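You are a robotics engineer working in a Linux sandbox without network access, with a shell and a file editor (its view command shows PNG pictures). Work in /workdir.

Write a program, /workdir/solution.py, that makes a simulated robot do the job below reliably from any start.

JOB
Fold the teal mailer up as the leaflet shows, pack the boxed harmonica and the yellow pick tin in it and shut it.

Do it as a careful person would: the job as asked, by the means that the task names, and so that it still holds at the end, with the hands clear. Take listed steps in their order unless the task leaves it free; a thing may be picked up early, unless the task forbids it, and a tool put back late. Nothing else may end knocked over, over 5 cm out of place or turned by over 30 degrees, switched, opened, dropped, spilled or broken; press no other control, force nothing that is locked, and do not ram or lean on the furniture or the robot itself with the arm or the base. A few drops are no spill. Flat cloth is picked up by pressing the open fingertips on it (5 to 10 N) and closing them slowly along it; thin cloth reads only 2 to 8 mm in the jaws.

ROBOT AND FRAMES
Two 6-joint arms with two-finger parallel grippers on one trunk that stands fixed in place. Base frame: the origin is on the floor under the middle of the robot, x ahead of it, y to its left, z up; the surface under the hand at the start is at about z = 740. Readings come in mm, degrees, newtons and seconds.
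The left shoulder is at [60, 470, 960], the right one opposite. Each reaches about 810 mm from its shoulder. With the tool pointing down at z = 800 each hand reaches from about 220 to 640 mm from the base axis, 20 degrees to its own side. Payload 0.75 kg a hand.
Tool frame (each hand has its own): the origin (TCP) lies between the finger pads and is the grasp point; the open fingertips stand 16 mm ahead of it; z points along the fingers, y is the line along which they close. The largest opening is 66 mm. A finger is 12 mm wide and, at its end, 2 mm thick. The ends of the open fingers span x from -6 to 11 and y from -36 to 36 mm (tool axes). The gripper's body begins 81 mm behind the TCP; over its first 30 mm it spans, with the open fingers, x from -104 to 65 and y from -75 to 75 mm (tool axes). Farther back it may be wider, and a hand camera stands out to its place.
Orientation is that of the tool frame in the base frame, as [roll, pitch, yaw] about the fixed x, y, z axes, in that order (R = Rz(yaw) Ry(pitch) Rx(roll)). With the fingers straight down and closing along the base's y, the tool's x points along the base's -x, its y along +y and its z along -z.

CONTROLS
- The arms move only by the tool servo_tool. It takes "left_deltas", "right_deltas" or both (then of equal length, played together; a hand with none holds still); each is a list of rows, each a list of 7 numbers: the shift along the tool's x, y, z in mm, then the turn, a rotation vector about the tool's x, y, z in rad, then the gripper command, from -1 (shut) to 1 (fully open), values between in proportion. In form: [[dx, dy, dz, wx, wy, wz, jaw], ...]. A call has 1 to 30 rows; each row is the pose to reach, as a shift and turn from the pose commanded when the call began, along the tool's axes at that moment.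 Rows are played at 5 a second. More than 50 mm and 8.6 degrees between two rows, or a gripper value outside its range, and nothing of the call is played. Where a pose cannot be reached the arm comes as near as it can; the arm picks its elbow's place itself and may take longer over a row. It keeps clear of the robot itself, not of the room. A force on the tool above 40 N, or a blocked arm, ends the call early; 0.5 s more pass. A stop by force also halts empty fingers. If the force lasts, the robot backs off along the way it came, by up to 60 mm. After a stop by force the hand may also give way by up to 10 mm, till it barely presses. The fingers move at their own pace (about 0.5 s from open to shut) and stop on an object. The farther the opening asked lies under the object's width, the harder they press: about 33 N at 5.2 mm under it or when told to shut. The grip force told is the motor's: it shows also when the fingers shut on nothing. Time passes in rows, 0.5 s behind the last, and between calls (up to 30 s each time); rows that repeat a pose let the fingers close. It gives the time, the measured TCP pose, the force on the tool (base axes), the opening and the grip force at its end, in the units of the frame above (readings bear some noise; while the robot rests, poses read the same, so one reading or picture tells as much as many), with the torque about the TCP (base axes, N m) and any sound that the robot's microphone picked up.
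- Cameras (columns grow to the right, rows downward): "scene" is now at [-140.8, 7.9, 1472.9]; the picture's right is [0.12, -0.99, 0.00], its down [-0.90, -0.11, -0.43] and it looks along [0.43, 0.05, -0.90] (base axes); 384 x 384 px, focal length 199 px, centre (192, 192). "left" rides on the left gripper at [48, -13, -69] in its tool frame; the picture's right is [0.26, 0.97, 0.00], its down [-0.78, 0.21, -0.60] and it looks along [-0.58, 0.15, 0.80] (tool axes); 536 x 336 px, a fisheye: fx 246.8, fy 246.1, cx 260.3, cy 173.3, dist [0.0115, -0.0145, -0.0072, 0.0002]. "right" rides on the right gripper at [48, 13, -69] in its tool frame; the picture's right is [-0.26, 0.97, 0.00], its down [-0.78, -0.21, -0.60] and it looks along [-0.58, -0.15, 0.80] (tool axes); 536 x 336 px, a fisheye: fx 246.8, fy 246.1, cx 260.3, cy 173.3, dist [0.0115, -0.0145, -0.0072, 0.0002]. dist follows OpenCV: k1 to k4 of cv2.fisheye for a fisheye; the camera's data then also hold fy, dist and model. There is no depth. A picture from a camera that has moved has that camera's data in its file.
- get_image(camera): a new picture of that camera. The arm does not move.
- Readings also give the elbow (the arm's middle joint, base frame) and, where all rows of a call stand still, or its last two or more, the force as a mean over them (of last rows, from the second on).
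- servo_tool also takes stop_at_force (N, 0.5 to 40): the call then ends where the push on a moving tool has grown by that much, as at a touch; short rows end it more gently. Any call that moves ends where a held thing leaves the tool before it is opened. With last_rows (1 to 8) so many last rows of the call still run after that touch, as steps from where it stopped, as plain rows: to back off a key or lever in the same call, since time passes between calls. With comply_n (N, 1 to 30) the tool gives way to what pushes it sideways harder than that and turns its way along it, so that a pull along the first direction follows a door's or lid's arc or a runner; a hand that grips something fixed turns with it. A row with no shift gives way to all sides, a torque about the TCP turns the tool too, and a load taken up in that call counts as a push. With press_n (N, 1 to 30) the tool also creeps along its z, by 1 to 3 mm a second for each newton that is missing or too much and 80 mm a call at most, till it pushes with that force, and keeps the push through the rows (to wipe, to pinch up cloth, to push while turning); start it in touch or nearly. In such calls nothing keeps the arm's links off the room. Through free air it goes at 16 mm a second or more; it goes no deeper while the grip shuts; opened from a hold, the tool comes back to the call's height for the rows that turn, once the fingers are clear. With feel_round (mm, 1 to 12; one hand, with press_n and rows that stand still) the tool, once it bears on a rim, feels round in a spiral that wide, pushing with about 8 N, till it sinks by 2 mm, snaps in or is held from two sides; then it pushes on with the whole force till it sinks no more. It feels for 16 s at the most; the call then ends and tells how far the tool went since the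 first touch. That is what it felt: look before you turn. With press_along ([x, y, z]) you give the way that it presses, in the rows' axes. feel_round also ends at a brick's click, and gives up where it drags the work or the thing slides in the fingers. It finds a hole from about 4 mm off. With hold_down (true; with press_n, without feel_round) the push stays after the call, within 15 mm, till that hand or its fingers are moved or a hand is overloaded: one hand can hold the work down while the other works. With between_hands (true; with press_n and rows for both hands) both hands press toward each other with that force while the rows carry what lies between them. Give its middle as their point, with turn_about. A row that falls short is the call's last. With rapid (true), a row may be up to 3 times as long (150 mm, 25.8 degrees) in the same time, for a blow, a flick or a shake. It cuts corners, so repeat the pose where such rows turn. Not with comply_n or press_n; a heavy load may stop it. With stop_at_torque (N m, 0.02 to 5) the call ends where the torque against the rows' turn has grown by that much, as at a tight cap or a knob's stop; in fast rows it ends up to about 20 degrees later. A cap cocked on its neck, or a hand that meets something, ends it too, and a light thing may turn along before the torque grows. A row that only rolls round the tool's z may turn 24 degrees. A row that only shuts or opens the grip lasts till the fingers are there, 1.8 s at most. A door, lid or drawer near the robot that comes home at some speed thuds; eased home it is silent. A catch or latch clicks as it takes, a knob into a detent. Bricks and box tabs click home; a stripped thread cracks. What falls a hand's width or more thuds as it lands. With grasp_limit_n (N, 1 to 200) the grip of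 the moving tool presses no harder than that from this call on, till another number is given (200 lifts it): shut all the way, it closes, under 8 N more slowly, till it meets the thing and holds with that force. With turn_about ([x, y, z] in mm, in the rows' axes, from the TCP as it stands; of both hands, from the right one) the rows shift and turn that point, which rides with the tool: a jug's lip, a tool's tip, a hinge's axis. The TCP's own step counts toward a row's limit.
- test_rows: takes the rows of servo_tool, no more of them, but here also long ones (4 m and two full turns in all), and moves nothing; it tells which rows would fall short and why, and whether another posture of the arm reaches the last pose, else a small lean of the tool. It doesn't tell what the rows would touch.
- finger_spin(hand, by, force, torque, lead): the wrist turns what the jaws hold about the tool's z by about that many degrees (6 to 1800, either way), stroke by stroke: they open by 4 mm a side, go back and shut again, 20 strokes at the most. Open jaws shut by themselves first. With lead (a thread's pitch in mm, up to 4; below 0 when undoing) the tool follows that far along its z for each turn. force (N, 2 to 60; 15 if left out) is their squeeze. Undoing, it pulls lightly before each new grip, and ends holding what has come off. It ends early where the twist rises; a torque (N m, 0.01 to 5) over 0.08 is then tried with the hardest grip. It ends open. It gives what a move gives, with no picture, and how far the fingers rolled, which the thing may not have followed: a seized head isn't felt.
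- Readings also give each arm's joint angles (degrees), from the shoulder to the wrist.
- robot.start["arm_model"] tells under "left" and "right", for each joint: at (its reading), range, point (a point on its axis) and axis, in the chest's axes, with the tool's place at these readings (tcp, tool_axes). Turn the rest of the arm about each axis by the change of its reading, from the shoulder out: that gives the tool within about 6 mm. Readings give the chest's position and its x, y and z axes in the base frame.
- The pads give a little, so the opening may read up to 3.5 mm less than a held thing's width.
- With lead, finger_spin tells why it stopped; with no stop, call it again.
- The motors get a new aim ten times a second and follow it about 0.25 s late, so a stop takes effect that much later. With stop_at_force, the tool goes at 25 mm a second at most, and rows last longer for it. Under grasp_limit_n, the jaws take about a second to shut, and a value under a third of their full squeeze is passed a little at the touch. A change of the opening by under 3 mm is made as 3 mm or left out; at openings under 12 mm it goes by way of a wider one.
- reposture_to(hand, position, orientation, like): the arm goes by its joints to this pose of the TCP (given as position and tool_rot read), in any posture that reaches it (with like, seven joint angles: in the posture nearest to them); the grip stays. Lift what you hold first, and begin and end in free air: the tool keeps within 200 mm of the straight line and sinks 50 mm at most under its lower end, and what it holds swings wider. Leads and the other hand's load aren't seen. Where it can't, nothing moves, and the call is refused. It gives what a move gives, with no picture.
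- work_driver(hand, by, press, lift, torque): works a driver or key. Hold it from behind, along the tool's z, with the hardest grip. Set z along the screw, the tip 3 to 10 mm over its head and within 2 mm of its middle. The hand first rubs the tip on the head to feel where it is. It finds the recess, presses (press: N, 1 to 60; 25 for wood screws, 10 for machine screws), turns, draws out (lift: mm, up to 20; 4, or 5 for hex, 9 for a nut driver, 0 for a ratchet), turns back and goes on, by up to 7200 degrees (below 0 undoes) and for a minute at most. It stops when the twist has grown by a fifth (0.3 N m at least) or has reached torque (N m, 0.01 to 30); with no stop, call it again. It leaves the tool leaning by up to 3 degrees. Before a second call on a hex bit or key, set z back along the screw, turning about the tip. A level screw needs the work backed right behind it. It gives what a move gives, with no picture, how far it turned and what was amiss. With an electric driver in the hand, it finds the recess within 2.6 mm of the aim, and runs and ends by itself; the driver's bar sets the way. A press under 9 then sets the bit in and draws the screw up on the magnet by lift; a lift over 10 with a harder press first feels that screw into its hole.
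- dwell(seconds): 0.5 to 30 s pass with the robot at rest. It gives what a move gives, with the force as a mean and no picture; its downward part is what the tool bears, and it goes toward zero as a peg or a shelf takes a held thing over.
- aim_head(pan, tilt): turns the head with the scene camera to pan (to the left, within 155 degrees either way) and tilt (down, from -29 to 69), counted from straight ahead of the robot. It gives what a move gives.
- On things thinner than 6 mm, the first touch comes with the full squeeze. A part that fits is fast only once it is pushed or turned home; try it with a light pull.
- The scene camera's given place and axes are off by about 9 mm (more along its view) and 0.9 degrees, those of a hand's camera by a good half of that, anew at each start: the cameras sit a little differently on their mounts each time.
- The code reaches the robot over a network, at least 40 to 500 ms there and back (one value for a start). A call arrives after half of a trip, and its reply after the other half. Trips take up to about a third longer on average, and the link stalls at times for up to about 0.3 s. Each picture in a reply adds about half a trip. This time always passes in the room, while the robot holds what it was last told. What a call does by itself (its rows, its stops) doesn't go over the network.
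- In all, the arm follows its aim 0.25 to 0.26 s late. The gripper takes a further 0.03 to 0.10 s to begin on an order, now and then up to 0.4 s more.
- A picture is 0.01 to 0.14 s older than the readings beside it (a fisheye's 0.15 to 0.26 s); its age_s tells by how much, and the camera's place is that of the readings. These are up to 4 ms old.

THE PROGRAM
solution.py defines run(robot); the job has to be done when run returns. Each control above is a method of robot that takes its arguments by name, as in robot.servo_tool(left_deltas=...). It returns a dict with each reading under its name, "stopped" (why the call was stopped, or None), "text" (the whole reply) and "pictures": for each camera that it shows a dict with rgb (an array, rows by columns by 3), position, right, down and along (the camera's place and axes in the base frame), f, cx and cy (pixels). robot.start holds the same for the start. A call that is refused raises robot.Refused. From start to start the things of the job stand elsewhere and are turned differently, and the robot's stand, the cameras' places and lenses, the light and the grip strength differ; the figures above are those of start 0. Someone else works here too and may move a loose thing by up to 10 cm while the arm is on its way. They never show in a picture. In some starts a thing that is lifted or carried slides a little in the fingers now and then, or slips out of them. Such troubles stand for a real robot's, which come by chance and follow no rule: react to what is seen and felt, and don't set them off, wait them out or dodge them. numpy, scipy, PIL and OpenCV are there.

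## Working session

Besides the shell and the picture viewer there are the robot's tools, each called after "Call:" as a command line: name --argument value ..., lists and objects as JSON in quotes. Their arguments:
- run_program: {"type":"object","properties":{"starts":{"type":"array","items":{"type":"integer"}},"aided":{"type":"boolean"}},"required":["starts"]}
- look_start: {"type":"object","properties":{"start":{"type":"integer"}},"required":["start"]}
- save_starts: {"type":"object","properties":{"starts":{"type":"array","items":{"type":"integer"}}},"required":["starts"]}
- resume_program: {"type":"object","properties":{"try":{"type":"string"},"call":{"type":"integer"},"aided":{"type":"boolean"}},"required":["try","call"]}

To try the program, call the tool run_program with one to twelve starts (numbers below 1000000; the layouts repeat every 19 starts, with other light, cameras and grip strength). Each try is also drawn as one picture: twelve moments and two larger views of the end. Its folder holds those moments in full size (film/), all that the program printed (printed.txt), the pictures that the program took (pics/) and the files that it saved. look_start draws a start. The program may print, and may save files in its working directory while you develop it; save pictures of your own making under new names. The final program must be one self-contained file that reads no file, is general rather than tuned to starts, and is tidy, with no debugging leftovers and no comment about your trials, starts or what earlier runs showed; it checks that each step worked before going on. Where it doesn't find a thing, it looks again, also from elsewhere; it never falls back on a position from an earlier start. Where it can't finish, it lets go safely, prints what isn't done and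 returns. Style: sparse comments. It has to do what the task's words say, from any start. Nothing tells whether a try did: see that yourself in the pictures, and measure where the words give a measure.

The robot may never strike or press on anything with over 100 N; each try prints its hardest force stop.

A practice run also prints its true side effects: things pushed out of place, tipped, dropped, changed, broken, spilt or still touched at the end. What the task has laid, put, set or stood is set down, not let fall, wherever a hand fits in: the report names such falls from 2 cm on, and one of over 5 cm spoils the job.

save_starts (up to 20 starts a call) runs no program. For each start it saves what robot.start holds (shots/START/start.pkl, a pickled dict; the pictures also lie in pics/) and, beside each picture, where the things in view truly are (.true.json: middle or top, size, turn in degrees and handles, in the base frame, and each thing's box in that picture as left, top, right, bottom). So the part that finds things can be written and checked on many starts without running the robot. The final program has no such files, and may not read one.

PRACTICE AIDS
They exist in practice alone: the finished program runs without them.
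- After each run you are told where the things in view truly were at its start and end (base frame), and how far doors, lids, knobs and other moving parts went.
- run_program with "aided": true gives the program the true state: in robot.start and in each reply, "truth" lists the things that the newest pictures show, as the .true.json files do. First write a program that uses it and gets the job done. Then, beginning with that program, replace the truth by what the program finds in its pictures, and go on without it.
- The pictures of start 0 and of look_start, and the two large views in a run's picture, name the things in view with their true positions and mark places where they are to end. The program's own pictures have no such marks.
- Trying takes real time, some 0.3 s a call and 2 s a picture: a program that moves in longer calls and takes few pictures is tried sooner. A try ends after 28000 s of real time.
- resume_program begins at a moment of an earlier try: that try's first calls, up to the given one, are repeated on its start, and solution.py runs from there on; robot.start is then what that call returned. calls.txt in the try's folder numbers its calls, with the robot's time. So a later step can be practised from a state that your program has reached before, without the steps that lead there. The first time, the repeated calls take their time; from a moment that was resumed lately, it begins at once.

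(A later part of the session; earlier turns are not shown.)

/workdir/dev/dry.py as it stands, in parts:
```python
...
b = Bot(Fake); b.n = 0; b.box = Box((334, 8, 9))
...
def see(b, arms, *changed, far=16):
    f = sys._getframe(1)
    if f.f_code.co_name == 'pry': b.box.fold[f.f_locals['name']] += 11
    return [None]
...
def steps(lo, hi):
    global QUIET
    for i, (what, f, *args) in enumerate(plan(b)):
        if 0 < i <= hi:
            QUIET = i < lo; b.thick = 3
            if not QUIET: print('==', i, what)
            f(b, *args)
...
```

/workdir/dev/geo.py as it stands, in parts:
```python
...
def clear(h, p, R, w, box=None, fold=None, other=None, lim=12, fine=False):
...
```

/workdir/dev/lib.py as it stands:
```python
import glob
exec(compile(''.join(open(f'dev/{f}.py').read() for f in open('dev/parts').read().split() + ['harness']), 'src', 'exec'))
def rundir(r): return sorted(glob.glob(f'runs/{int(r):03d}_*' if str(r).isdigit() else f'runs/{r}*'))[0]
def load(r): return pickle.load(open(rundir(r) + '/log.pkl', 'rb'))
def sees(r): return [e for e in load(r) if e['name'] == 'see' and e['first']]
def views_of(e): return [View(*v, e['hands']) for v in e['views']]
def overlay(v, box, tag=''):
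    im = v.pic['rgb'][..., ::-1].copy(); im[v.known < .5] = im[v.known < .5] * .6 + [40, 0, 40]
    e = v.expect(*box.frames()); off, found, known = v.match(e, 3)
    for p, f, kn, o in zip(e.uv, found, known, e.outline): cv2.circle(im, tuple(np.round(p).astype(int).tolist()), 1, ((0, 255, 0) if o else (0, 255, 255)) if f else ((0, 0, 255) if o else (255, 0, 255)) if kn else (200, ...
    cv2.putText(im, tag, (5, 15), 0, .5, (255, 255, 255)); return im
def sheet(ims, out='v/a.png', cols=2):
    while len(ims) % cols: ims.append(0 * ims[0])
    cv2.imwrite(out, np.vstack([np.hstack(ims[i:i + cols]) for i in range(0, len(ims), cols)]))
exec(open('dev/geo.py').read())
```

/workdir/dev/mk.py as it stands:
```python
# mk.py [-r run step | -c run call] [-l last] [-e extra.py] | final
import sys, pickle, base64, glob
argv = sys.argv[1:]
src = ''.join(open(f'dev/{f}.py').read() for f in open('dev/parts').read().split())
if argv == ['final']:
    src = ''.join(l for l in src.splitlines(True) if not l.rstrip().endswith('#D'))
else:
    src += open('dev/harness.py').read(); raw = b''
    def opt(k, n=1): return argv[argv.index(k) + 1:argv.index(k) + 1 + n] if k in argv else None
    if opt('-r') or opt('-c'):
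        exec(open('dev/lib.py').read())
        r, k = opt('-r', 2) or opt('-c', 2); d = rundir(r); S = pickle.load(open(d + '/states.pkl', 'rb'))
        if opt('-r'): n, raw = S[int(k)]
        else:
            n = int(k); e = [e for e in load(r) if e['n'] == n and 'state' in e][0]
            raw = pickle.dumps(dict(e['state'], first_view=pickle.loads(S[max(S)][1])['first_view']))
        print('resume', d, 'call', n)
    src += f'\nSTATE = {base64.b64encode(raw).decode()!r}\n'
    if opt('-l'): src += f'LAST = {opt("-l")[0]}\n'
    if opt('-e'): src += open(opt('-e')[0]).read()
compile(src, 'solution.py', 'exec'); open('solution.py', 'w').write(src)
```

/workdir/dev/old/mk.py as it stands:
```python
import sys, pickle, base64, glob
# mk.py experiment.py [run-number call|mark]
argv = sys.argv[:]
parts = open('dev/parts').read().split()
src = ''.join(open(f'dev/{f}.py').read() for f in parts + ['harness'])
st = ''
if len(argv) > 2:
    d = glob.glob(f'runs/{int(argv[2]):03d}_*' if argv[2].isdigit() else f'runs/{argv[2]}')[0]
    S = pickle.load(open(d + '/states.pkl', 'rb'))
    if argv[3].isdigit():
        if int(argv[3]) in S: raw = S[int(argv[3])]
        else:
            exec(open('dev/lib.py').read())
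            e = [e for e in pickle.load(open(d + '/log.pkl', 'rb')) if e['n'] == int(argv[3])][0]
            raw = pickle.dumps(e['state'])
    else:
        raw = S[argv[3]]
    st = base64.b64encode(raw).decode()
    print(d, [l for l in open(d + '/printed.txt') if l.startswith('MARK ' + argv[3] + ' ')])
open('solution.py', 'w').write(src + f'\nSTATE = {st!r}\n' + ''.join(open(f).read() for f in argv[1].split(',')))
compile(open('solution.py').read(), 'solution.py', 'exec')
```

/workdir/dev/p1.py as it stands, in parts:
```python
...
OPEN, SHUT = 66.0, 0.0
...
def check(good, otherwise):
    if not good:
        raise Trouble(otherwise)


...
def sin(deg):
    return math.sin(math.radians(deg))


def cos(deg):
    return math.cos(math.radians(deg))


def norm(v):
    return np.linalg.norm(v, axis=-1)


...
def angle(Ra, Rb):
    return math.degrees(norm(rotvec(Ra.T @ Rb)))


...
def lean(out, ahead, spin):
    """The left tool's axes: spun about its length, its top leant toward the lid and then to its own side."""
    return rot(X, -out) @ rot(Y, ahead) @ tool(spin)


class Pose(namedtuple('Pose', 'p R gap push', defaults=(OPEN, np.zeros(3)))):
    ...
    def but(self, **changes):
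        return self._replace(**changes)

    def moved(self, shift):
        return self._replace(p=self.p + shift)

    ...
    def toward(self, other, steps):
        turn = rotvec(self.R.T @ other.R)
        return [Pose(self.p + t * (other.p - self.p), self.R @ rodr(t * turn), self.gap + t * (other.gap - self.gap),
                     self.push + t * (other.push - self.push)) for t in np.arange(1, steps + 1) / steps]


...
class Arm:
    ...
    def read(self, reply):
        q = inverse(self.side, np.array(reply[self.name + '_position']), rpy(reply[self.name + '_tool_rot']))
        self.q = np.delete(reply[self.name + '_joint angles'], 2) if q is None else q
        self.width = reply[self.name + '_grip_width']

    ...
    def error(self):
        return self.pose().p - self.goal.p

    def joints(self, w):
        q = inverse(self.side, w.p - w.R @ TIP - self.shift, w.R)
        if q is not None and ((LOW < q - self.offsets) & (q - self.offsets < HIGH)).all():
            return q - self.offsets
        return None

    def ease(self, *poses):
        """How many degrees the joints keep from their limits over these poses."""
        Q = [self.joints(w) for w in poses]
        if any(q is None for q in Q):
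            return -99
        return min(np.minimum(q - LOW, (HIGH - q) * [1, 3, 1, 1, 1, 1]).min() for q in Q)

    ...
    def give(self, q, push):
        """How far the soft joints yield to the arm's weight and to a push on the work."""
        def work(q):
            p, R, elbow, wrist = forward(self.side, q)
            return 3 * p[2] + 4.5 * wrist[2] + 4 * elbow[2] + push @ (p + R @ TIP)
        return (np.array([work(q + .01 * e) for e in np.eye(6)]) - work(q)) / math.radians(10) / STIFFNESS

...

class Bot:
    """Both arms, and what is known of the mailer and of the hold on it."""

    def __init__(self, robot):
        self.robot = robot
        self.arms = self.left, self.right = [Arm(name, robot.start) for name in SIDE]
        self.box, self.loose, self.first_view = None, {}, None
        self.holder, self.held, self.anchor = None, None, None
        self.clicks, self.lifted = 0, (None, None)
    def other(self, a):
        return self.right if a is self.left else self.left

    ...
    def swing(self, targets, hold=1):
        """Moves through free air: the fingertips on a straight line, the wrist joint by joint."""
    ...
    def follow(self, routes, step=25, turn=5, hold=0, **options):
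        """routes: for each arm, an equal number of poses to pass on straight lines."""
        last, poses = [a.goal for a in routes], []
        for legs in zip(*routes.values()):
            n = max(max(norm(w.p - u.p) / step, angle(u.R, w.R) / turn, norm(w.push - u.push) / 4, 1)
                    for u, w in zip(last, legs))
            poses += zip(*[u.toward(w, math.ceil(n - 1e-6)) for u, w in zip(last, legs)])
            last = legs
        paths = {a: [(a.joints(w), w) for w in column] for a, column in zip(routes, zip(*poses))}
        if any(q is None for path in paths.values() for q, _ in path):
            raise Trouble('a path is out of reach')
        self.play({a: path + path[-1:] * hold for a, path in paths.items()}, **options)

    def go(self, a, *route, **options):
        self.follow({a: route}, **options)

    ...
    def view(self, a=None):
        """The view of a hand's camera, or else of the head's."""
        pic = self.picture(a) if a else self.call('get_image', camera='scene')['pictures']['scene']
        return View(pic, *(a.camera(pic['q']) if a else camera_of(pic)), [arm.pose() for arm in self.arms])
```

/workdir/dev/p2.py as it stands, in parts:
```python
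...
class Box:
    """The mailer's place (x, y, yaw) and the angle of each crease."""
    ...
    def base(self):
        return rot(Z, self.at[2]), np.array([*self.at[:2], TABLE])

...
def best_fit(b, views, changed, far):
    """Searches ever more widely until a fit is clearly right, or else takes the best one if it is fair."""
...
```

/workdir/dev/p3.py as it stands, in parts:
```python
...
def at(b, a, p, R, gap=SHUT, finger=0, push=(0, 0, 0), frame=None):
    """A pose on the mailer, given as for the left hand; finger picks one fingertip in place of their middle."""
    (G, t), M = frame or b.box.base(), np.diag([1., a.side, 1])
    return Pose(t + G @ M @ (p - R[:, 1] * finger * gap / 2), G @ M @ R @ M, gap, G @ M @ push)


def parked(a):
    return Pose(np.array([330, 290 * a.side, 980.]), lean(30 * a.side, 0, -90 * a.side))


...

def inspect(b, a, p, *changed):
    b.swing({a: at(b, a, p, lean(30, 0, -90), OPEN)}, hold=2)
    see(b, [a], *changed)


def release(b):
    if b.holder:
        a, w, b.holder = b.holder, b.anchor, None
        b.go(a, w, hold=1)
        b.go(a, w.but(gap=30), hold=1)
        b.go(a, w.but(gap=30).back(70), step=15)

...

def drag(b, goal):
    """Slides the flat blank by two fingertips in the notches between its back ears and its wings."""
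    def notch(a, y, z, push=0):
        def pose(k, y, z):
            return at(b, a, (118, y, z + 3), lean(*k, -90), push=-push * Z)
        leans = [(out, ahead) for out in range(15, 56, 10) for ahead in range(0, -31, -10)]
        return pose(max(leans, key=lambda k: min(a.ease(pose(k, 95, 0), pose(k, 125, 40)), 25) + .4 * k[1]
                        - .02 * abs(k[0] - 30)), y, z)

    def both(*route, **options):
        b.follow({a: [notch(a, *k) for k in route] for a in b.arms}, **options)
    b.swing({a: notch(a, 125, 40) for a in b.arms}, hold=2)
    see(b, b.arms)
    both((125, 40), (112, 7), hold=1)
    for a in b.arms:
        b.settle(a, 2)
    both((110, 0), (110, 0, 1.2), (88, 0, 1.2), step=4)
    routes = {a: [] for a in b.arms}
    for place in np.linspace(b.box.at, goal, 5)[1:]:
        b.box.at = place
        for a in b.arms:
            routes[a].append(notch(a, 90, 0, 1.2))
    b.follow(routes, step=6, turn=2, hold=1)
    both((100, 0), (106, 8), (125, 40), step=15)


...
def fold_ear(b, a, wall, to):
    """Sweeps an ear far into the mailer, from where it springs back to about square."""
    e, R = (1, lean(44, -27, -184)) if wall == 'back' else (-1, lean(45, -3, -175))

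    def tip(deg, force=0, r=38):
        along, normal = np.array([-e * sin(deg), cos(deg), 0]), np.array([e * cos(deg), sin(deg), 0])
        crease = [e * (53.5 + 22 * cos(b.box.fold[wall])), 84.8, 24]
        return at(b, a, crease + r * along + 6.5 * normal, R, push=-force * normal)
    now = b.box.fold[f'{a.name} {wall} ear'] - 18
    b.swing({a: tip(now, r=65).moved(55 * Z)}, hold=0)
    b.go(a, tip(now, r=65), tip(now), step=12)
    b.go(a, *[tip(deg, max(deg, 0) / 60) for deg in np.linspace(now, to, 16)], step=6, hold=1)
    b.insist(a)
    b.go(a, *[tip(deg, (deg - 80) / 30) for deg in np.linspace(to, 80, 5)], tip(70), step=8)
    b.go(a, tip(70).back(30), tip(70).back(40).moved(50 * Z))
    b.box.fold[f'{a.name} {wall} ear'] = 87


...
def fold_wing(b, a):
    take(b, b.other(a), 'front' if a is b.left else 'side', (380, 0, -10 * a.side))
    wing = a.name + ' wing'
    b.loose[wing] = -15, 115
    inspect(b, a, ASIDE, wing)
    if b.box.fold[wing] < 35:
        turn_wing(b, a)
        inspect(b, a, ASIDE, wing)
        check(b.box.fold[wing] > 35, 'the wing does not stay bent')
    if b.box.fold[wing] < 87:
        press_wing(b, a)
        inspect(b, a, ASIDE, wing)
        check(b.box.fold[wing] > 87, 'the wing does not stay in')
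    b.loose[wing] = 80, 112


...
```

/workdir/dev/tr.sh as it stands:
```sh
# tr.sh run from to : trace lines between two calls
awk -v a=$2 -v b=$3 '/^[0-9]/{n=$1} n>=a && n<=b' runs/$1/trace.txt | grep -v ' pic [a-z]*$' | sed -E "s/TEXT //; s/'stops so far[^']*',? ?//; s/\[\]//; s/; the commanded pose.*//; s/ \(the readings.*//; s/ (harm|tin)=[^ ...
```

```bash
cd /workdir && bash dev/tr.sh 059_start35 100 124 | cut -c1-170; echo ....; bash dev/tr.sh 059_start35 160 200 | cut -c1-170
```

```text
   # see 1 far0 93/100-2 392,36,-3 jump 3,1,0 err 9,-1,0
101 grasp:962 r3:-59,-39,69 e-1,0,1 w34.0
102 grasp:963 r6:-57,-20,39 e1,0,1 w34.0
103 settle:347 r1:-58,-19,40 e-1,1,2 w34.0
104 settle:347 r1:-58,-18,39 e0,2,1 w34.0
105 settle:347 r1:-59,-19,38 e-1,1,0 w34.0
106 grasp:964 r4:-58,-19,38 e-1,1,0 w2.0 B=82 F=89 box=382/36/-3/0/0
107 take:981 r6:-55,-31,38 e0,1,0 w2.0 box=382/16/-14/1/0
108 take:984 r3:-53,-20,37 e0,0,-1 w2.0 B=81 box=382/15/-14/1/0
109 fold_ears:1157 l10:0,114,108 e0,-1,-2 w66.0
   # see 1 far16 141/142-1 389,17,-13 jump 1,2,1 err 7,2,1 *Lfe=-12(-13) *B=81(81) *Lbe=-5(-5)
111 fold_ear:1143 l30:64,131,89 w0.0
112 fold_ear:1143 l12:90,143,80 e2,1,1 w0.0
113 fold_ear:1144 l8:89,131,30 e11,14,6 w0.0 B=78 box=382/15/-14/0/0
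114 fold_ear:1145 l30:65,123,29 w0.0 B=98 F=90 Lbe=17 Lt=1 box=382/8/-17/0/0 lid=-1 ['stopped in row 29 (left hand): the arm was blocked
   # TROUBLE stopped in row 29 (left hand): the arm was blocked
115 retreat:1534 l3:65,128,29 e0,5,-1 w22.0 B=97 Lbe=14 box=382/9/-16/0/0 
116 retreat:1538 l1:53,134,39 e-2,0,-2 w22.0 B=96 Lbe=9 box=382/11/-15/0/0 
117 retreat:1538 l1:44,142,54 e-2,-1,-3 w22.0 B=83 Lbe=4 box=381/11/-14/1/0 
118 retreat:1538 l3:39,147,80 e-3,0,-2 w22.0 
119 retreat:1538 l3:39,147,104 e-3,0,-3 w22.0 box=382/11/-14/1/0 
120 retreat:1534 r3:-54,-23,38 e0,1,1 w24.0 F=86 box=382/11/-14/0/0 
121 retreat:1538 r1:-56,-32,50 e-2,1,-2 w24.0 
122 retreat:1538 r1:-56,-42,69 e-2,0,-2 w24.0 
123 retreat:1538 r2:-56,-46,97 e-2,0,-2 w24.0 
124 retreat:1538 r2:-56,-46,121 e-2,0,-2 w24.0 
....
160 insist:359 l7:-23,59,25 e0,-2,1 w0.0 F=88 
161 insist:359 l7:-23,59,25 e0,-2,1 w0.0 
162 insist:359 l7:-24,60,24 e0,-1,0 w0.0 
163 fold_ear:1147 l10:-21,100,24 e0,-3,0 w0.0 Lfe=82 box=383/12/-15/0/0 
164 fold_ear:1148 l5:-22,129,102 e1,-4,0 w0.0 
165 fold_ears:1157 l30:-5,119,109 w65.6 
166 fold_ears:1157 l12:1,115,111 e1,0,1 w65.6 
   # see 1 far16 158/159-0 390,14,-15 jump -1,-1,0 err 7,2,0 *Lfe=80(82) *B=69(69) *Lbe=83(84)
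== 4 fold the right ears in (after call 167)
168 release:929 r3:-57,-18,40 e-2,2,2 w2.0 F=89 box=380/14/-15/1/1 
169 release:930 r2:-58,-17,41 e-3,3,3 w30.0 F=86 box=380/14/-15/0/0 
170 release:931 r5:-56,-57,95 e-1,0,-2 w30.0 
171 survey:936 l15:-127,250,242 e1,-2,2 w65.6 r15:18,-309,238 e-2,0,-2 w66.0 
   # see 2 far16 494/497-4 386,15,-15 jump -4,1,0 err 6,1,0
174 hover:917 l11:-56,57,98 e1,0,1 w33.6 
   # see 1 far0 118/137-4 389,13,-14 jump 3,-2,1 err 9,-1,1 Lfe=78(82) Rfe=-17(-13)
176 grasp:962 l3:-56,40,69 e1,1,0 w33.6 
177 grasp:963 l6:-57,22,38 e1,2,0 w33.6 
178 settle:347 l1:-57,21,38 e1,1,0 w33.6 
179 grasp:964 l4:-56,19,39 e1,-1,1 w2.0 F=89 box=380/14/-15/1/0 
180 take:981 l14:-53,-6,39 e1,0,1 w2.0 box=382/16/13/1/0 
181 take:984 l3:-53,19,38 e1,-1,0 w2.0 box=382/16/14/1/0 
182 fold_ears:1157 r11:-1,-113,111 e-1,2,1 w66.0 
   # see 1 far16 82/123-33 374,23,7 jump -14,8,-7 err -8,7,-7 Lfe=78(82) *Rfe=26(-13) *B=69(70) *Rbe=-4(4)
   # see 1 far48 129/130-1 389,16,13 jump 1,1,-1 err 7,0,-1 Lfe=77(82) *Rfe=-9(-13) *B=70(70) *Rbe=3(4)
184 fold_ear:1143 r30:57,-136,89 w0.0 
185 fold_ear:1143 r13:82,-143,80 e-2,3,1 w0.0 
186 fold_ear:1144 r8:84,-133,25 e7,-13,1 w0.0 Rbe=0 
187 fold_ear:1145 r30:35,-54,28 w0.0 B=70 Rbe=142 box=383/17/14/1/0 
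188 fold_ear:1145 r2:38,-52,28 e0,2,4 w0.0 Rbe=147 
189 insist:359 r7:37,-52,26 e-1,3,2 w0.0 
190 insist:359 r7:36,-52,25 e-2,3,1 w0.0 
191 insist:359 r7:36,-52,25 e-2,3,1 w0.0 Rbe=146 
192 fold_ear:1147 r10:27,-103,23 e-1,1,-1 w0.0 Rbe=86 
193 fold_ear:1148 r5:8,-127,99 e-2,1,-1 w0.0 
194 fold_ear:1143 r12:-91,-139,77 e-2,0,-2 w0.0 
195 fold_ear:1144 r8:-79,-114,24 e-2,1,0 w0.0 
196 fold_ear:1145 r30:-23,-62,25 w0.0 Rfe=142 
197 fold_ear:1145 r2:-26,-58,25 e-3,3,1 w0.0 Rfe=155 
198 insist:359 r7:-26,-59,25 e-2,2,1 w0.0 Rfe=153 
199 insist:359 r7:-23,-61,25 e0,0,1 w0.0 Rfe=142 
200 insist:359 r7:-22,-61,26 e1,0,2 w0.0 Rfe=141 
```

```bash
cd /workdir && bash dev/tr.sh 059_start35 201 232 | grep -E 'see|fold_ear:114[4-7]|TROUB' | cut -c1-170; echo ...; bash dev/tr.sh 059_start35 233 470 | grep -E '==|see|TROUB|fold_ear:1147' | cut -c1-150 | awk 'NR<=14 || NR>=26' | head -50
```

```text
201 fold_ear:1147 r10:-21,-103,23 e-1,1,-1 w0.0 Rfe=85 
   # see 1 far16 134/134-0 390,16,14 jump 0,1,1 err 7,-1,0 Lfe=78(82) *Rfe=18(85) *B=69(69) *Rbe=84(86)
208 fold_ear:1144 r8:-62,-121,24 e-1,2,0 w0.0 
209 fold_ear:1145 r30:-28,-57,24 w0.0 Rfe=155 
210 fold_ear:1145 r2:-29,-56,24 e-2,2,0 w0.0 Rfe=160 
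214 fold_ear:1147 r10:-21,-103,23 e-1,1,-1 w0.0 Rfe=92 
   # see 1 far16 134/135-0 390,16,15 jump 0,0,0 err 7,0,1 Lfe=78(82) *Rfe=20(92) *B=69(69) *Rbe=84(86)
221 fold_ear:1144 r8:-61,-121,24 e-2,2,0 w0.0 
222 fold_ear:1145 r30:-29,-56,23 w0.0 Rfe=160 
223 fold_ear:1145 r2:-30,-56,24 e0,-1,0 w0.0 
227 fold_ear:1147 r10:-21,-104,23 e0,0,-1 w0.0 Rfe=96 
   # see 1 far16 134/136-0 390,16,14 jump 0,0,0 err 8,0,0 Lfe=78(82) *Rfe=22(96) *B=69(69) *Rbe=84(86)
   # TROUBLE an ear does not stay in
...
   # see 2 far16 467/470-1 389,16,14 jump -1,0,0 err 7,0,0 *F=85(86) *Lfe=77(82) *Rfe=87(96) *B=69(69) *Rbe=82(86) *Lbe=82(84)
   # see 2 far16 466/468-1 389,16,14 jump 0,0,0 err 7,0,0 Lfe=77(82) Rfe=87(96) Rbe=82(86)
   # see 1 far0 113/119-0 393,16,16 jump 4,0,1 err 11,0,2 F=82(86) Lfe=77(82) Rfe=88(96) Rbe=82(86)
   # see 1 far16 141/141-5 388,16,14 jump 0,1,0 err 7,-1,0 Lfe=77(82) *Rfe=19(96) *B=69(69) *Rbe=47(86)
266 fold_ear:1147 r10:28,-104,23 e0,0,-1 w0.0 B=69 Rbe=89 Rfe=77 
275 fold_ear:1147 r10:-20,-104,23 e1,0,-1 w0.0 Rfe=96 
   # see 1 far16 133/135-0 388,17,14 jump 0,1,0 err 7,0,0 Lfe=77(82) *Rfe=21(96) *B=69(69) *Rbe=88(89)
288 fold_ear:1147 r10:-21,-104,23 e0,0,-1 w0.0 Rfe=96 
   # see 1 far16 134/135-0 389,17,14 jump 0,0,0 err 8,0,0 Lfe=78(82) *Rfe=21(96) *B=69(69) *Rbe=88(89)
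301 fold_ear:1147 r10:-20,-103,23 e1,1,-1 w0.0 Rfe=96 
   # see 1 far16 132/134-0 388,17,14 jump 0,0,0 err 7,0,0 Lfe=78(82) *Rfe=21(96) *B=69(69) *Rbe=88(89)
   # TROUBLE an ear does not stay in
   # see 2 far16 479/482-1 388,17,14 jump -1,0,0 err 7,0,0 *F=85(86) *Lfe=77(82) *Rfe=86(96) *B=69(69) *Rbe=86(89) *Lbe=83(84)
   # see 2 far16 479/482-1 388,17,14 jump 0,0,0 err 7,0,0 Lfe=77(82) Rfe=86(96) Rbe=86(89)
   # see 2 far16 466/469-1 388,17,14 jump 0,0,0 err 7,0,0 Lfe=77(82) Rfe=88(96) Rbe=86(90)
   # see 1 far0 119/127-0 391,17,15 jump 4,0,1 err 10,0,1 Lfe=77(82) Rfe=89(96) Rbe=86(90)
   # see 1 far16 137/138-0 389,17,14 jump 1,2,0 err 7,0,0 Lfe=77(82) *Rfe=93(96) *B=69(69) *Rbe=88(90)
== 5 raise, roll and lock the right side wall (after call 406)
   # see 1 far16 148/150-0 391,47,-18 jump -1,1,0 err 6,0,0 Lfe=77(82) *B=70(70)
   # see 1 far16 183/189-3 390,48,-18 jump -1,1,0 err 5,0,0 Lfe=78(82) *B=69(70) *Ro=46(46)
   # see 1 far16 206/212-2 390,47,-18 jump 0,0,0 err 5,-1,0 Lfe=78(82) *B=83(83)
   # see 1 far16 171/173-0 388,44,-19 jump -2,-4,-1 err 7,0,0 Lfe=78(82)
== 6 raise, roll and lock the left side wall (after call 453)
   # see 2 far16 429/432-0 390,46,-18 jump 2,2,1 err 8,3,1 Lfe=78(82)
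   # see 1 far0 86/96-1 389,44,-18 jump -1,-2,0 err 7,1,1
   # see 1 far16 165/171-6 393,-38,17 jump 1,0,-1 err 6,2,0 *B=88(88)
```

```bash
cd /workdir && for d in runs/058* runs/059*; do echo $d; grep -E 'fold_ear:[0-9]+ [lr]8:' $d/trace.txt | head -4 | cut -d' ' -f3,4 | tr '\n' ' '; echo; done; bash dev/tr.sh 059_start27 452 468 | cut -c1-150
```

```text
runs/058_start1
l8:82,131,29 e9,12,5 l8:-78,113,25 e1,-1,1 r8:96,-132,29 e13,-16,5 r8:-78,-114,24 e0,1,0 
runs/058_start10
l8:90,133,27 e10,17,3 l8:-81,115,22 e-1,2,-2 r8:87,-134,26 e11,-14,2 r8:-76,-113,25 e3,1,1 
runs/058_start14
l8:85,131,31 e11,12,7 l8:-79,113,22 e0,-1,-2 r8:95,-131,28 e12,-15,4 r8:-80,-113,22 e-1,1,-2 
runs/058_start8
l8:90,130,26 e10,14,2 l8:-81,113,24 e-2,0,0 r8:87,-134,24 e10,-15,0 r8:-80,-113,23 e-1,1,-1 
runs/059_start20
l8:82,122,31 e8,3,7 l8:-80,112,24 e-1,-1,0 r8:96,-131,28 e13,-15,4 r8:-79,-115,24 e0,-1,0 
runs/059_start21
l8:91,132,26 e11,16,2 l8:-81,113,22 e-1,0,-2 r8:83,-132,25 e7,-13,1 r8:-80,-113,24 e0,0,0 
runs/059_start22
l8:83,133,30 e10,13,6 l8:-81,112,25 e0,0,1 r8:94,-134,27 e11,-17,3 r8:-82,-113,24 e-1,0,0 
runs/059_start24
l8:90,130,26 e10,14,2 l8:-80,115,24 e0,2,0 r8:86,-130,24 e8,-11,0 r8:-80,-113,23 e0,1,-1 
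runs/059_start27
l8:88,132,27 e10,16,3 l8:-79,113,24 e0,0,0 r8:89,-135,28 e10,-16,4 r8:-81,-112,23 e-2,2,-1 
runs/059_start35
l8:89,131,30 e11,14,6 l8:81,132,30 e9,12,6 l8:-77,115,25 e1,0,1 r8:84,-133,25 e7,-13,1 
452 take:981 l10:-52,70,43 e-1,1,-1 w8.5 box=367/-6/9/1/0 
453 take:984 l3:-29,85,43 e-1,0,-1 w8.5 box=367/-7/9/1/0 
454 fold_wing:1333 r8:-22,-154,138 e-2,6,-2 w65.9 box=366/-7/9/1/0 
   # see 1 far16 168/174-2 376,-2,9 jump -4,-2,-1 err 10,5,0 *Rw=1(1)
456 turn_wing:1301 r5:69,-153,175 e-1,2,-1 w40.0 tuck=57 
457 turn_wing:1302 r3:63,-133,147 e-3,2,-2 w40.0 
458 settle:347 r1:65,-135,148 e-1,0,-1 w40.0 
459 turn_wing:1303 r3:60,-114,120 e-2,0,0 w40.0 
460 turn_wing:1304 r4:61,-114,119 e-1,0,-1 w1.9 box=366/-7/9/0/0 lid=-7 
461 turn_wing:1306 r30:26,-82,123 w1.9 Rw=85 box=366/-7/9/1/0 
462 turn_wing:1307 r11:33,-101,122 e-1,0,-2 w1.9 Rw=51 box=365/-7/8/1/0 lid=-8 
463 turn_wing:1308 r3:33,-102,121 e-1,-1,-3 w24.1 Rw=43 
464 turn_wing:1309 r4:17,-122,171 e1,-1,-1 w24.1 
465 fold_wing:1336 r19:-22,-159,138 e-2,1,-2 w65.9 
   # see 1 far16 179/186-2 375,-2,9 jump -1,-1,0 err 10,5,1 lid=-5(-8) *Rw=33(43)
   # TROUBLE the wing does not stay bent
467 retreat:1534 l3:-27,88,40 e-2,2,-2 w30.7 F=89 Lt=92 box=362/-8/10/0/0 
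468 retreat:1538 l1:-35,88,56 e-1,2,-3 w30.7 
```

```bash
cd /workdir && cat > /tmp/k.py <<'E'
def C(a, w):
    q = a.joints(w)
    if q is None: return None
    return np.array([a.pose(q + a.give(q, e) - a.give(q, 0*Z)).p - a.pose(q).p for e in np.eye(3)])
for at_ in [(265,-22,-25),(242,-18,-3),(349,-68,-34),(369,18,34),(297,-37,8),(348,20,-47)]:
    b.box = Box(at_); G = b.box.base()[0]
    for a in b.arms:
        s = f'{at_} {a.name[0]} '
        def pose(k, y, z): return at(b, a, (118, y, z + 3), lean(*k, -90))
        leans = [(out, ahead) for out in range(15, 56, 10) for ahead in range(0, -31, -10)]
        best = max(leans, key=lambda k: min(a.ease(pose(k, 95, 0), pose(k, 125, 40)), 25) + .4 * k[1] - .02 * abs(k[0] - 30))
        for k in [best, (15,0), (5,0), (-5,0), (5,-10), (5,-20)]:
            w = pose(k, 100, 0); c = C(a, w)
            if c is None: s += f'| {k} --'; continue
            u = -a.side * G[:, 1]
            s += f'| {k[0]},{k[1]} e{a.ease(w, pose(k,125,40)):.0f} k{u @ c @ Z / c[2,2]:.2f}'
        print(s, 'Czz', c[2,2].round(2) if c is not None else '')
E
python3 dev/dry.py "$(cat /tmp/k.py)"
```

```text
(265, -22, -25) l | 25,0 e41 k0.29| 15,0 e37 k0.28| 5,0 e28 k0.24| -5,0 e13 k0.19| 5,-10 e46 k0.25| 5,-20 e30 k0.27 Czz 2.08
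(265, -22, -25) r | 15,0 e17 k0.84| 15,0 e17 k0.84| 5,0 e31 k0.80| -5,0 e45 k0.71| 5,-10 e28 k0.81| 5,-20 e30 k0.79 Czz 1.01
(242, -18, -3) l | 25,0 e27 k0.49| 15,0 e34 k0.51| 5,0 e45 k0.49| -5,0 e53 k0.43| 5,-10 e35 k0.51| 5,-20 e28 k0.54 Czz 1.54
(242, -18, -3) r | 15,0 e28 k0.59| 15,0 e28 k0.59| 5,0 e38 k0.58| -5,0 e51 k0.52| 5,-10 e29 k0.61| 5,-20 e24 k0.63 Czz 1.27
(349, -68, -34) l | 25,-30 e18 k0.10| (15, 0) --| (5, 0) --| (-5, 0) --| (5, -10) --| (5, -20) -- Czz 
(349, -68, -34) r | 15,0 e18 k0.81| 15,0 e18 k0.81| 5,0 e32 k0.77| -5,0 e46 k0.69| 5,-10 e29 k0.79| 5,-20 e30 k0.77 Czz 1.05
(369, 18, 34) l | 15,0 e23 k0.73| 15,0 e23 k0.73| 5,0 e38 k0.69| -5,0 e53 k0.61| 5,-10 e35 k0.69| 5,-20 e37 k0.69 Czz 1.31
(369, 18, 34) r | 25,-30 e26 k0.06| (15, 0) --| (5, 0) --| (-5, 0) --| (5, -10) --| 5,-20 e7 k0.09 Czz 2.75
(297, -37, 8) l | 25,0 e25 k0.53| 15,0 e35 k0.54| 5,0 e48 k0.51| -5,0 e44 k0.45| 5,-10 e39 k0.53| 5,-20 e34 k0.54 Czz 1.67
(297, -37, 8) r | 25,0 e37 k0.38| 15,0 e41 k0.39| 5,0 e48 k0.37| -5,0 e50 k0.32| 5,-10 e35 k0.39| 5,-20 e23 k0.43 Czz 1.62
(348, 20, -47) l | 25,-30 e31 k-0.02| (15, 0) --| (5, 0) --| (-5, 0) --| (5, -10) --| 5,-20 e22 k0.00 Czz 2.61
(348, 20, -47) r | 15,-10 e25 k0.77| 15,0 e20 k0.80| 5,0 e36 k0.74| -5,0 e51 k0.66| 5,-10 e39 k0.73| 5,-20 e45 k0.70 Czz 1.21
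```

```bash
cd /workdir && cat dev/geo.py | head -60; cat > /tmp/k.py <<'E'
FING=True; LIM=6
steps(3,2)
for side in (0,1):
  a = b.arms[side]
  for B in (70, 82):
    b.box = Box((388, 15, -14*a.side)); b.box.fold.update(front=88, back=B)
    for ear in (-8, 4):
      b.box.fold[a.name+' back ear'] = ear
      for off, ah, out in ((18,-27,44),(30,-27,44),(40,-27,44),(18,-10,44),(25,-10,44),(25,0,44),(25,-10,50)):
        deg = ear - off; s = f'{a.name[0]} B{B} ear{ear} off{off} ah{ah} out{out}: '
        for r in (65, 50, 38):
            along, normal = np.array([-sin(deg), cos(deg), 0]), np.array([cos(deg), sin(deg), 0])
            w = at(b, a, [53.5 + 22*cos(B), 84.8, 24] + r*along + 6.5*normal, lean(out, ah, -184))
            c = clear(a.name, *w[:3], b.box, None, parked(b.other(a))[:3], lim=4)
            s += f' e{a.ease(w):.0f} ' + ','.join(f'{k}{v}' for k, v in c.items()) + ' |'
        if side == 0 or (B, ear) == (82, 4): print(s.replace(a.name+' ',''))
E
python3 dev/dry.py "$(cat /tmp/k.py)"
```

```text
from scipy.spatial import ConvexHull
def cuboid(x, y, z): return np.array([[a, b, c] for a in x for b in y for c in z], float)
def hand_hulls(w):
    H = {}
    for s in (1, -1):
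        P = []
        for k, xa, xb, ya, yb in ((0, -1.2, 8.5, 0, 2.2), (60, -23.1, 20.7, 6.1, 27.8), (97, -25, 25, 8, 30)):
            P += [[x, s * (w / 2 + y), 15.7 - k] for x in (xa, xb) for y in (ya, yb)]
        H['f+' if s > 0 else 'f-'] = np.array(P)
    H['rail'] = cuboid((-15, 17), (-75, 75), (-80, -106))
    H['mount'] = cuboid((-104, -62), (-23, 23), (-97, -150))
    H['arm'] = cuboid((-62, -20), (-23, 23), (-118, -155))
    H['cam'] = cuboid((36, 66), (-26, 26), (-64, -92))
    H['body'] = cuboid((-27, 29), (-33, 33), (-106, -225))
    return {k: v - TIP for k, v in H.items()}
def dense(P, ds=6):
    h = ConvexHull(P); out = []
    for tri in P[h.simplices]:
        n = int(max(np.linalg.norm(tri - np.roll(tri, 1, 0), axis=1)) / ds) + 1
        out += [tri[0] + (tri[1] - tri[0]) * i / n + (tri[2] - tri[0]) * j / n for i in range(n + 1) for j in range(n + 1 - i)]
    return np.unique(np.round(out), axis=0), np.unique(h.equations.round(5), axis=0)
_HC = {}
def hand(w):
    w = round(w)
    if w not in _HC: _HC[w] = {k: (*dense(v, 8), v) for k, v in hand_hulls(w).items()}
    return _HC[w]
def panel_points(ds=6):
    out = {}
    for n, (_, _, _, line) in PANELS.items():
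        L = np.array(line, np.float32); lo, hi = L.min(0), L.max(0)
        P = [(x, y) for x in np.arange(lo[0], hi[0], ds) for y in np.arange(lo[1], hi[1], ds) if cv2.pointPolygonTest(L, (float(x), float(y)), False) >= 0]
        for a, c in zip(L, np.roll(L, 1, 0)): P += list(np.linspace(a, c, int(np.linalg.norm(a - c) / 2.5) + 2))
        out[n] = np.c_[np.array(P), np.full(len(P), CARD)]
    return out
PP = panel_points()
def sdist(P, eq): return (eq[:, :3] @ P.T + eq[:, 3:]).max(0).min()
def clear(h, p, R, w, box=None, fold=None, other=None, lim=12, fine=False):
    rd = (lambda v: round(v, 1)) if fine else round
    """near things of a hand pose"""
    out = {}
    q = inverse(SIDE[h], p - R @ TIP, R)
    if q is None: out['REACH'] = 0
    elif not (q[1] < 66 and q[2] > 28 and 8 < q[4] < 120 and abs(q[5]) < 166 and abs(q[3]) < 166): out['JOINT'] = tuple(q.round().astype(int).tolist())
    H = hand(w)
    if box is not None: BP = {n: (PP[n] @ G.T + t - p) @ R for n, G, t in zip(NAMES, *box.frames(fold))}
    for k, (P, eq, V) in H.items():
        Q = P @ R.T + p
        z = (V @ R.T + p)[:, 2].min() - TABLE
        if z < lim and (k[0] != 'f' or z < -1): out[k + '/table'] = rd(z)
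        d = np.maximum(Q[:, 0] - 177, Q[:, 2] - 835).min()
        if d < lim: out[k + '/plate'] = rd(d)
        d = norm(Q - np.clip(Q, [360, -563, 700], [720, -313, 830])).min()
        if d < 25: out[k + '/BASKET'] = rd(d)
        if box is not None:
            for n, S in BP.items():
                d = sdist(S, eq) - CARD
                if d < (lim if k[0] != 'f' or fine else 3): out[k + '/' + n] = rd(d)
        if other is not None:
            p2, R2, w2 = other
            for k2, (_, eq2, _) in hand(w2).items():
l B70 ear-8 off18 ah-27 out44:  e27  | e26 f+/back ear-6,f-/back ear0 | e25 f+/back ear-5,f-/back ear-5 |
l B70 ear-8 off30 ah-27 out44:  e26  | e25 f+/back ear-7,f-/back ear-1 | e25 f+/back ear-7,f-/back ear-7 |
l B70 ear-8 off40 ah-27 out44:  e26  | e25 f+/back ear-6,f-/back ear-3 | e24 f+/back ear-7,f-/back ear-8 |
l B70 ear-8 off18 ah-10 out44:  e27  | e27 f+/back ear-3 | e27 f+/back ear-6,f-/back ear-5 |
l B70 ear-8 off25 ah-10 out44:  e25  | e26 f+/back ear0 | e26 f+/back ear-6,f-/back ear-5 |
l B70 ear-8 off25 ah0 out44:  e15  | e16  | e16 f+/back ear-4,f-/back ear-2 |
l B70 ear-8 off25 ah-10 out50:  e31  | e32 f+/back ear0 | e33 f+/back ear-6,f-/back ear-4 |
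l B70 ear4 off18 ah-27 out44:  e28  | e26 f+/back ear-3 | e25 f+/back ear-6,f-/back ear-5 |
l B70 ear4 off30 ah-27 out44:  e27  | e26 f+/back ear-5 | e25 f+/back ear-7,f-/back ear-4 |
l B70 ear4 off40 ah-27 out44:  e26  | e25 f+/back ear-3 | e25 f+/back ear-8,f-/back ear-5 |
l B70 ear4 off18 ah-10 out44:  e30  | e29 f+/back ear0 | e29 f+/back ear-6,f-/back ear-1 |
l B70 ear4 off25 ah-10 out44:  e28  | e28 f+/back ear1 | e28 f+/back ear-6,f-/back ear0 |
l B70 ear4 off25 ah0 out44:  e18  | e18  | e17 f+/back ear-2,f-/back ear2 |
l B70 ear4 off25 ah-10 out50:  e34  | e35 f+/back ear2 | e35 f+/back ear-6,f-/back ear0 |
l B82 ear-8 off18 ah-27 out44:  e27  | e26 f+/back ear-5,f-/back ear1 | e25 f+/back ear-7,f-/back ear-6 |
l B82 ear-8 off30 ah-27 out44:  e26  | e25 f+/back ear-6,f-/back ear1 | e25 f+/back ear-8,f-/back ear-7 |
l B82 ear-8 off40 ah-27 out44:  e26 rail/wing0 | e25 f+/back ear-5,f-/back ear-1 | e24 f+/back ear-8,f-/back ear-8 |
l B82 ear-8 off18 ah-10 out44:  e28  | e28 f+/back ear-1 | e28 f+/back ear-6,f-/back ear-4,rail/wing2 |
l B82 ear-8 off25 ah-10 out44:  e26  | e27 f+/back ear2 | e27 f+/back ear-6,f-/back ear-3,rail/wing-1 |
l B82 ear-8 off25 ah0 out44:  e16  | e16  | e16 f+/back ear-1,f-/back ear1,rail/wing-1 |
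l B82 ear-8 off25 ah-10 out50:  e32  | e33 f+/back ear2 | e34 f+/back ear-6,f-/back ear-2 |
l B82 ear4 off18 ah-27 out44:  e28  | e26 f+/back ear-2 | e26 f+/back ear-7,f-/back ear-4 |
l B82 ear4 off30 ah-27 out44:  e27  | e26 f+/back ear-3 | e25 f+/back ear-8,f-/back ear-3 |
l B82 ear4 off40 ah-27 out44:  e26  | e25 f+/back ear-1 | e25 f+/back ear-8,f-/back ear-3 |
l B82 ear4 off18 ah-10 out44:  e31  | e30 f+/back ear2 | e30 f+/back ear-6,f-/back ear0 |
l B82 ear4 off25 ah-10 out44:  e29  | e29  | e29 f+/back ear-3,f-/back ear1,rail/wing3 |
l B82 ear4 off25 ah0 out44:  e19  | e18  | e18 f+/back ear2,rail/wing3 |
l B82 ear4 off25 ah-10 out50:  e35  | e35  | e36 f+/back ear-2,f-/back ear2 |
r B82 ear4 off18 ah-27 out44:  e25  | e24 f-/back ear-2 | e23 f+/back ear-4,f-/back ear-7 |
r B82 ear4 off30 ah-27 out44:  e25  | e23 f-/back ear-3 | e23 f+/back ear-3,f-/back ear-8 |
r B82 ear4 off40 ah-27 out44:  e24  | e23 f-/back ear-1 | e22 f+/back ear-3,f-/back ear-8 |
r B82 ear4 off18 ah-10 out44:  e27  | e26 f-/back ear2 | e25 f+/back ear0,f-/back ear-6 |
r B82 ear4 off25 ah-10 out44:  e25  | e24  | e24 f+/back ear1,f-/back ear-3,rail/wing3 |
r B82 ear4 off25 ah0 out44:  e15  | e14  | e14 f-/back ear2,rail/wing3 |
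r B82 ear4 off25 ah-10 out50:  e32  | e32  | e32 f+/back ear2,f-/back ear-2 |
```

```bash
cd /workdir && cat > /tmp/k.py <<'E'
steps(3,2)
res=[]
for off in (24,32,40):
  for ah in (-8,0,8):
    for out in (50,56,62):
      worst={}; ease=99
      for side in (0,1):
        a = b.arms[side]
        for B, ear in ((70,-10),(84,-10),(84,4)):
          b.box = Box((388, 15, -14*a.side)); b.box.fold.update(front=88, back=B); b.box.fold[a.name+' back ear'] = ear
          deg = ear - off
          for r in (52, 38):
            along, normal = np.array([-sin(deg), cos(deg), 0]), np.array([cos(deg), sin(deg), 0])
            w = at(b, a, [53.5 + 22*cos(B), 84.8, 24] + r*along + 6.5*normal, lean(out, ah, -184))
            ease=min(ease,a.ease(w))
            for k, v in clear(a.name, *w[:3], b.box, None, parked(b.other(a))[:3], lim=12, fine=True).items():
                if k=='JOINT': continue
                k=k.replace(a.name+' ','').replace('f+','f').replace('f-','f'); worst[k]=min(v,worst.get(k,99))
      print(off,ah,out,'ease',round(ease),{k:round(float(v)) for k,v in worst.items()})
E
python3 dev/dry.py "$(cat /tmp/k.py)"
```

```text
24 -8 50 ease 26 {'f/back ear': -6, 'rail/wing': 5}
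24 -8 56 ease 32 {'f/back ear': -6}
24 -8 62 ease 31 {'f/back ear': -7, 'rail/table': 0, 'rail/inner': 10, 'body/BASKET': 7}
24 0 50 ease 17 {'f/back ear': -5, 'rail/wing': 6}
24 0 56 ease 23 {'f/back ear': -5}
24 0 62 ease 16 {'f/back ear': -5, 'rail/table': 2, 'body/BASKET': 10}
24 8 50 ease 9 {'f/back ear': -1, 'rail/wing': 9}
24 8 56 ease 3 {'f/back ear': -1}
24 8 62 ease -99 {'f/back ear': -1, 'rail/table': 2, 'body/BASKET': 14}
32 -8 50 ease 24 {'f/back ear': -6, 'rail/wing': 2}
32 -8 56 ease 30 {'f/back ear': -6, 'rail/wing': 10}
32 -8 62 ease 28 {'f/back ear': -6, 'rail/table': 0, 'rail/inner': 11, 'body/BASKET': 8}
32 0 50 ease 16 {'f/back ear': -2, 'rail/wing': 3}
32 0 56 ease 20 {'f/back ear': -2, 'rail/wing': 12}
32 0 62 ease 13 {'f/back ear': -3, 'rail/table': 2, 'body/BASKET': 12}
32 8 50 ease 4 {'f/back ear': 2, 'rail/wing': 7}
32 8 56 ease -99 {'f/back ear': 2}
32 8 62 ease -99 {'rail/table': 2, 'f/back ear': 2, 'body/BASKET': 16}
40 -8 50 ease 23 {'f/back ear': -5, 'f/wing': 12, 'rail/wing': -2}
40 -8 56 ease 29 {'f/back ear': -5, 'rail/wing': 7}
40 -8 62 ease 25 {'f/back ear': -5, 'rail/table': 0, 'rail/inner': 9, 'body/BASKET': 11}
40 0 50 ease 14 {'f/back ear': 0, 'rail/wing': 0}
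40 0 56 ease 17 {'f/back ear': 0, 'rail/wing': 8}
40 0 62 ease 10 {'f/back ear': -1, 'rail/table': 2, 'body/BASKET': 15}
40 8 50 ease -99 {'f/back ear': 4, 'rail/wing': 5}
40 8 56 ease -99 {'f/back ear': 4, 'rail/wing': 12}
40 8 62 ease -99 {'rail/table': 2, 'f/back ear': 4, 'body/BASKET': 19}
```

```bash
cd /workdir && python3 - <<'E'
s=open('dev/p3.py').read()
old=s[s.index("    e, R = (1, lean(44, -27, -184)) if wall"):s.index("    b.swing({a: tip(now, r=65).moved(55 * Z)}, hold=0)")]
new='''    e, behind = (1, 30) if wall == 'back' else (-1, 18)

    def tip(deg, force=0, r=38):
        along, normal = np.array([-e * sin(deg), cos(deg), 0]), np.array([e * cos(deg), sin(deg), 0])
        crease, k = [e * (53.5 + 22 * cos(b.box.fold[wall])), 84.8, 24], np.clip((50 - deg) / 70, 0, 1)
        R = lean(44 + 11 * k, -27 + 25 * k, -184) if wall == 'back' else lean(45, -3, -175)
        return at(b, a, crease + r * along + 6.5 * normal, R, push=-force * normal)
    now = b.box.fold[f'{a.name} {wall} ear'] - behind
'''
s=s.replace(old,new)

# drag
old=s[s.index("    both((110, 0), (110, 0, 1.2), (88, 0, 1.2), step=4)"):s.index("    both((100, 0), (106, 8), (125, 40), step=15)")]
new='''    both((110, 0), (110, 0, 1.2), step=4)
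    routes = {a: [] for a in b.arms}
    for b.box.at in np.linspace(b.box.at, goal, 5):
        for a in b.arms:
            routes[a].append(notch(a, 90, 0, 1.2))
    glide(b, routes)
'''
s=s.replace(old,new)
s=s.replace('''def drag(b, goal):''','''def glide(b, routes):
    """Slides fingertips over the table. One that sticks would dig in ever harder, so it backs up and goes on higher."""
    lift = dict.fromkeys(routes, 0)
    for poses in stages(routes, 10, 8):
        for _ in range(4):
            b.follow({a: [w.moved(lift[a] * Z)] for a, w in zip(routes, poses)}, step=5, turn=2)
            stuck = [a for a in routes if norm(a.error()[:2]) > 7]
            if not stuck:
                break
            for a in stuck:
                b.go(a, a.goal.but(p=a.pose().p))
                lift[a] += 1.2
        lift = {a: max(up - .3, 0) for a, up in lift.items()}


def drag(b, goal):''')
s=s.replace('''def inspect(b, a, p, *changed):
    b.swing({a: at(b, a, p, lean(30, 0, -90), OPEN)}, hold=2)
    see(b, [a], *changed)
''','''def inspect(b, a, p, *changed):
    """Looks from near by, and from farther off as well if a panel isn't where it was thought to be."""
    thought, w = b.box, at(b, a, p, lean(30, 0, -90), OPEN)
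    b.swing({a: w}, hold=2)
    views = see(b, [a], *changed)
    if any(abs(b.box.fold[name] - thought.fold[name]) > 10 for name in changed):
        b.swing({a: parked(a)}, hold=2)
        b.box = thought
        b.box = best_fit(b, [*views, b.view(a)], changed, 16)
        b.swing({a: w})
''')
s=s.replace("    if b.box.fold[wing] < 35:\n        turn_wing","    if b.box.fold[wing] < 28:\n        turn_wing").replace("check(b.box.fold[wing] > 35,","check(b.box.fold[wing] > 28,")
open('dev/p3.py','w').write(s)

s=open('dev/p1.py').read()
old=s[s.index("        last, poses = [a.goal for a in routes], []"):s.index("        if any(q is None for path in paths.values()")]
new='''        columns = zip(*stages(routes, step, turn))
        paths = {a: [(a.joints(w), w) for w in column] for a, column in zip(routes, columns)}
'''
s=s.replace(old,new)
s=s.replace('''class Bot:''','''def stages(routes, step, turn):
    """Cuts the arms' routes into rows of poses that lie at most a step and a turn apart."""
    last, rows = [a.goal for a in routes], []
    for legs in zip(*routes.values()):
        n = max(max(norm(w.p - u.p) / step, angle(u.R, w.R) / turn, norm(w.push - u.push) / 4, 1)
                for u, w in zip(last, legs))
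        rows += zip(*[u.toward(w, math.ceil(n - 1e-6)) for u, w in zip(last, legs)])
        last = legs
    return rows


class Bot:''')
open('dev/p1.py','w').write(s)
E
python3 dev/mk.py; python3 dev/dry.py 'FING=False; LIM=6; steps(1,4)' 2>&1 | tail -30; grep -h "see" runs/059*/trace.txt | python3 -c "
import sys,re,collections
D=collections.defaultdict(list)
for l in sys.stdin:
    for k,v,t in re.findall(r'\*(\w+)=(-?\d+)\((-?\d+)\)',l): D[k].append((int(v),int(t)))
for k,L in D.items(): print(k,len(L),[x for x in L if abs(x[0]-x[1])>8][:12])"
```

```text
== 1 raise the front wall
27 raise_front:1102 r 28 {'r:f-/ocam': 4}
28 raise_front:1103 r 61 {'r:f-/ocam': 7, 'r:f-/of-': 9, 'r:f-/orail': 14}
29 raise_front:1104 r 17 {'r:f-/of-': 11}
== 2 raise the back wall
== 3 fold the left ears in
== 4 fold the right ears in
F 60 []
Lfe 52 [(106, 80), (103, 80), (0, -18), (0, -18), (0, -18), (0, -18), (94, 81), (-9, 0), (-9, 0), (-9, 0), (-9, 0), (-9, 0)]
Rfe 55 [(-6, -18), (-6, -18), (-6, -18), (-6, -18), (0, -15), (-12, 0), (-12, 0), (-21, 0), (-9, 0), (-9, 0), (-21, 0), (-21, 0)]
Lbe 39 [(70, 85), (70, 85)]
B 105 [(54, 71), (57, 71)]
Rbe 44 [(47, 86), (47, 89)]
Ro 6 []
Lo 12 []
lid 14 []
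tuck 14 [(71, 57)]
Lw 20 []
Rw 21 [(33, 43)]
Lt 4 [(-8, 1)]
Li 4 [(15, 1)]
```

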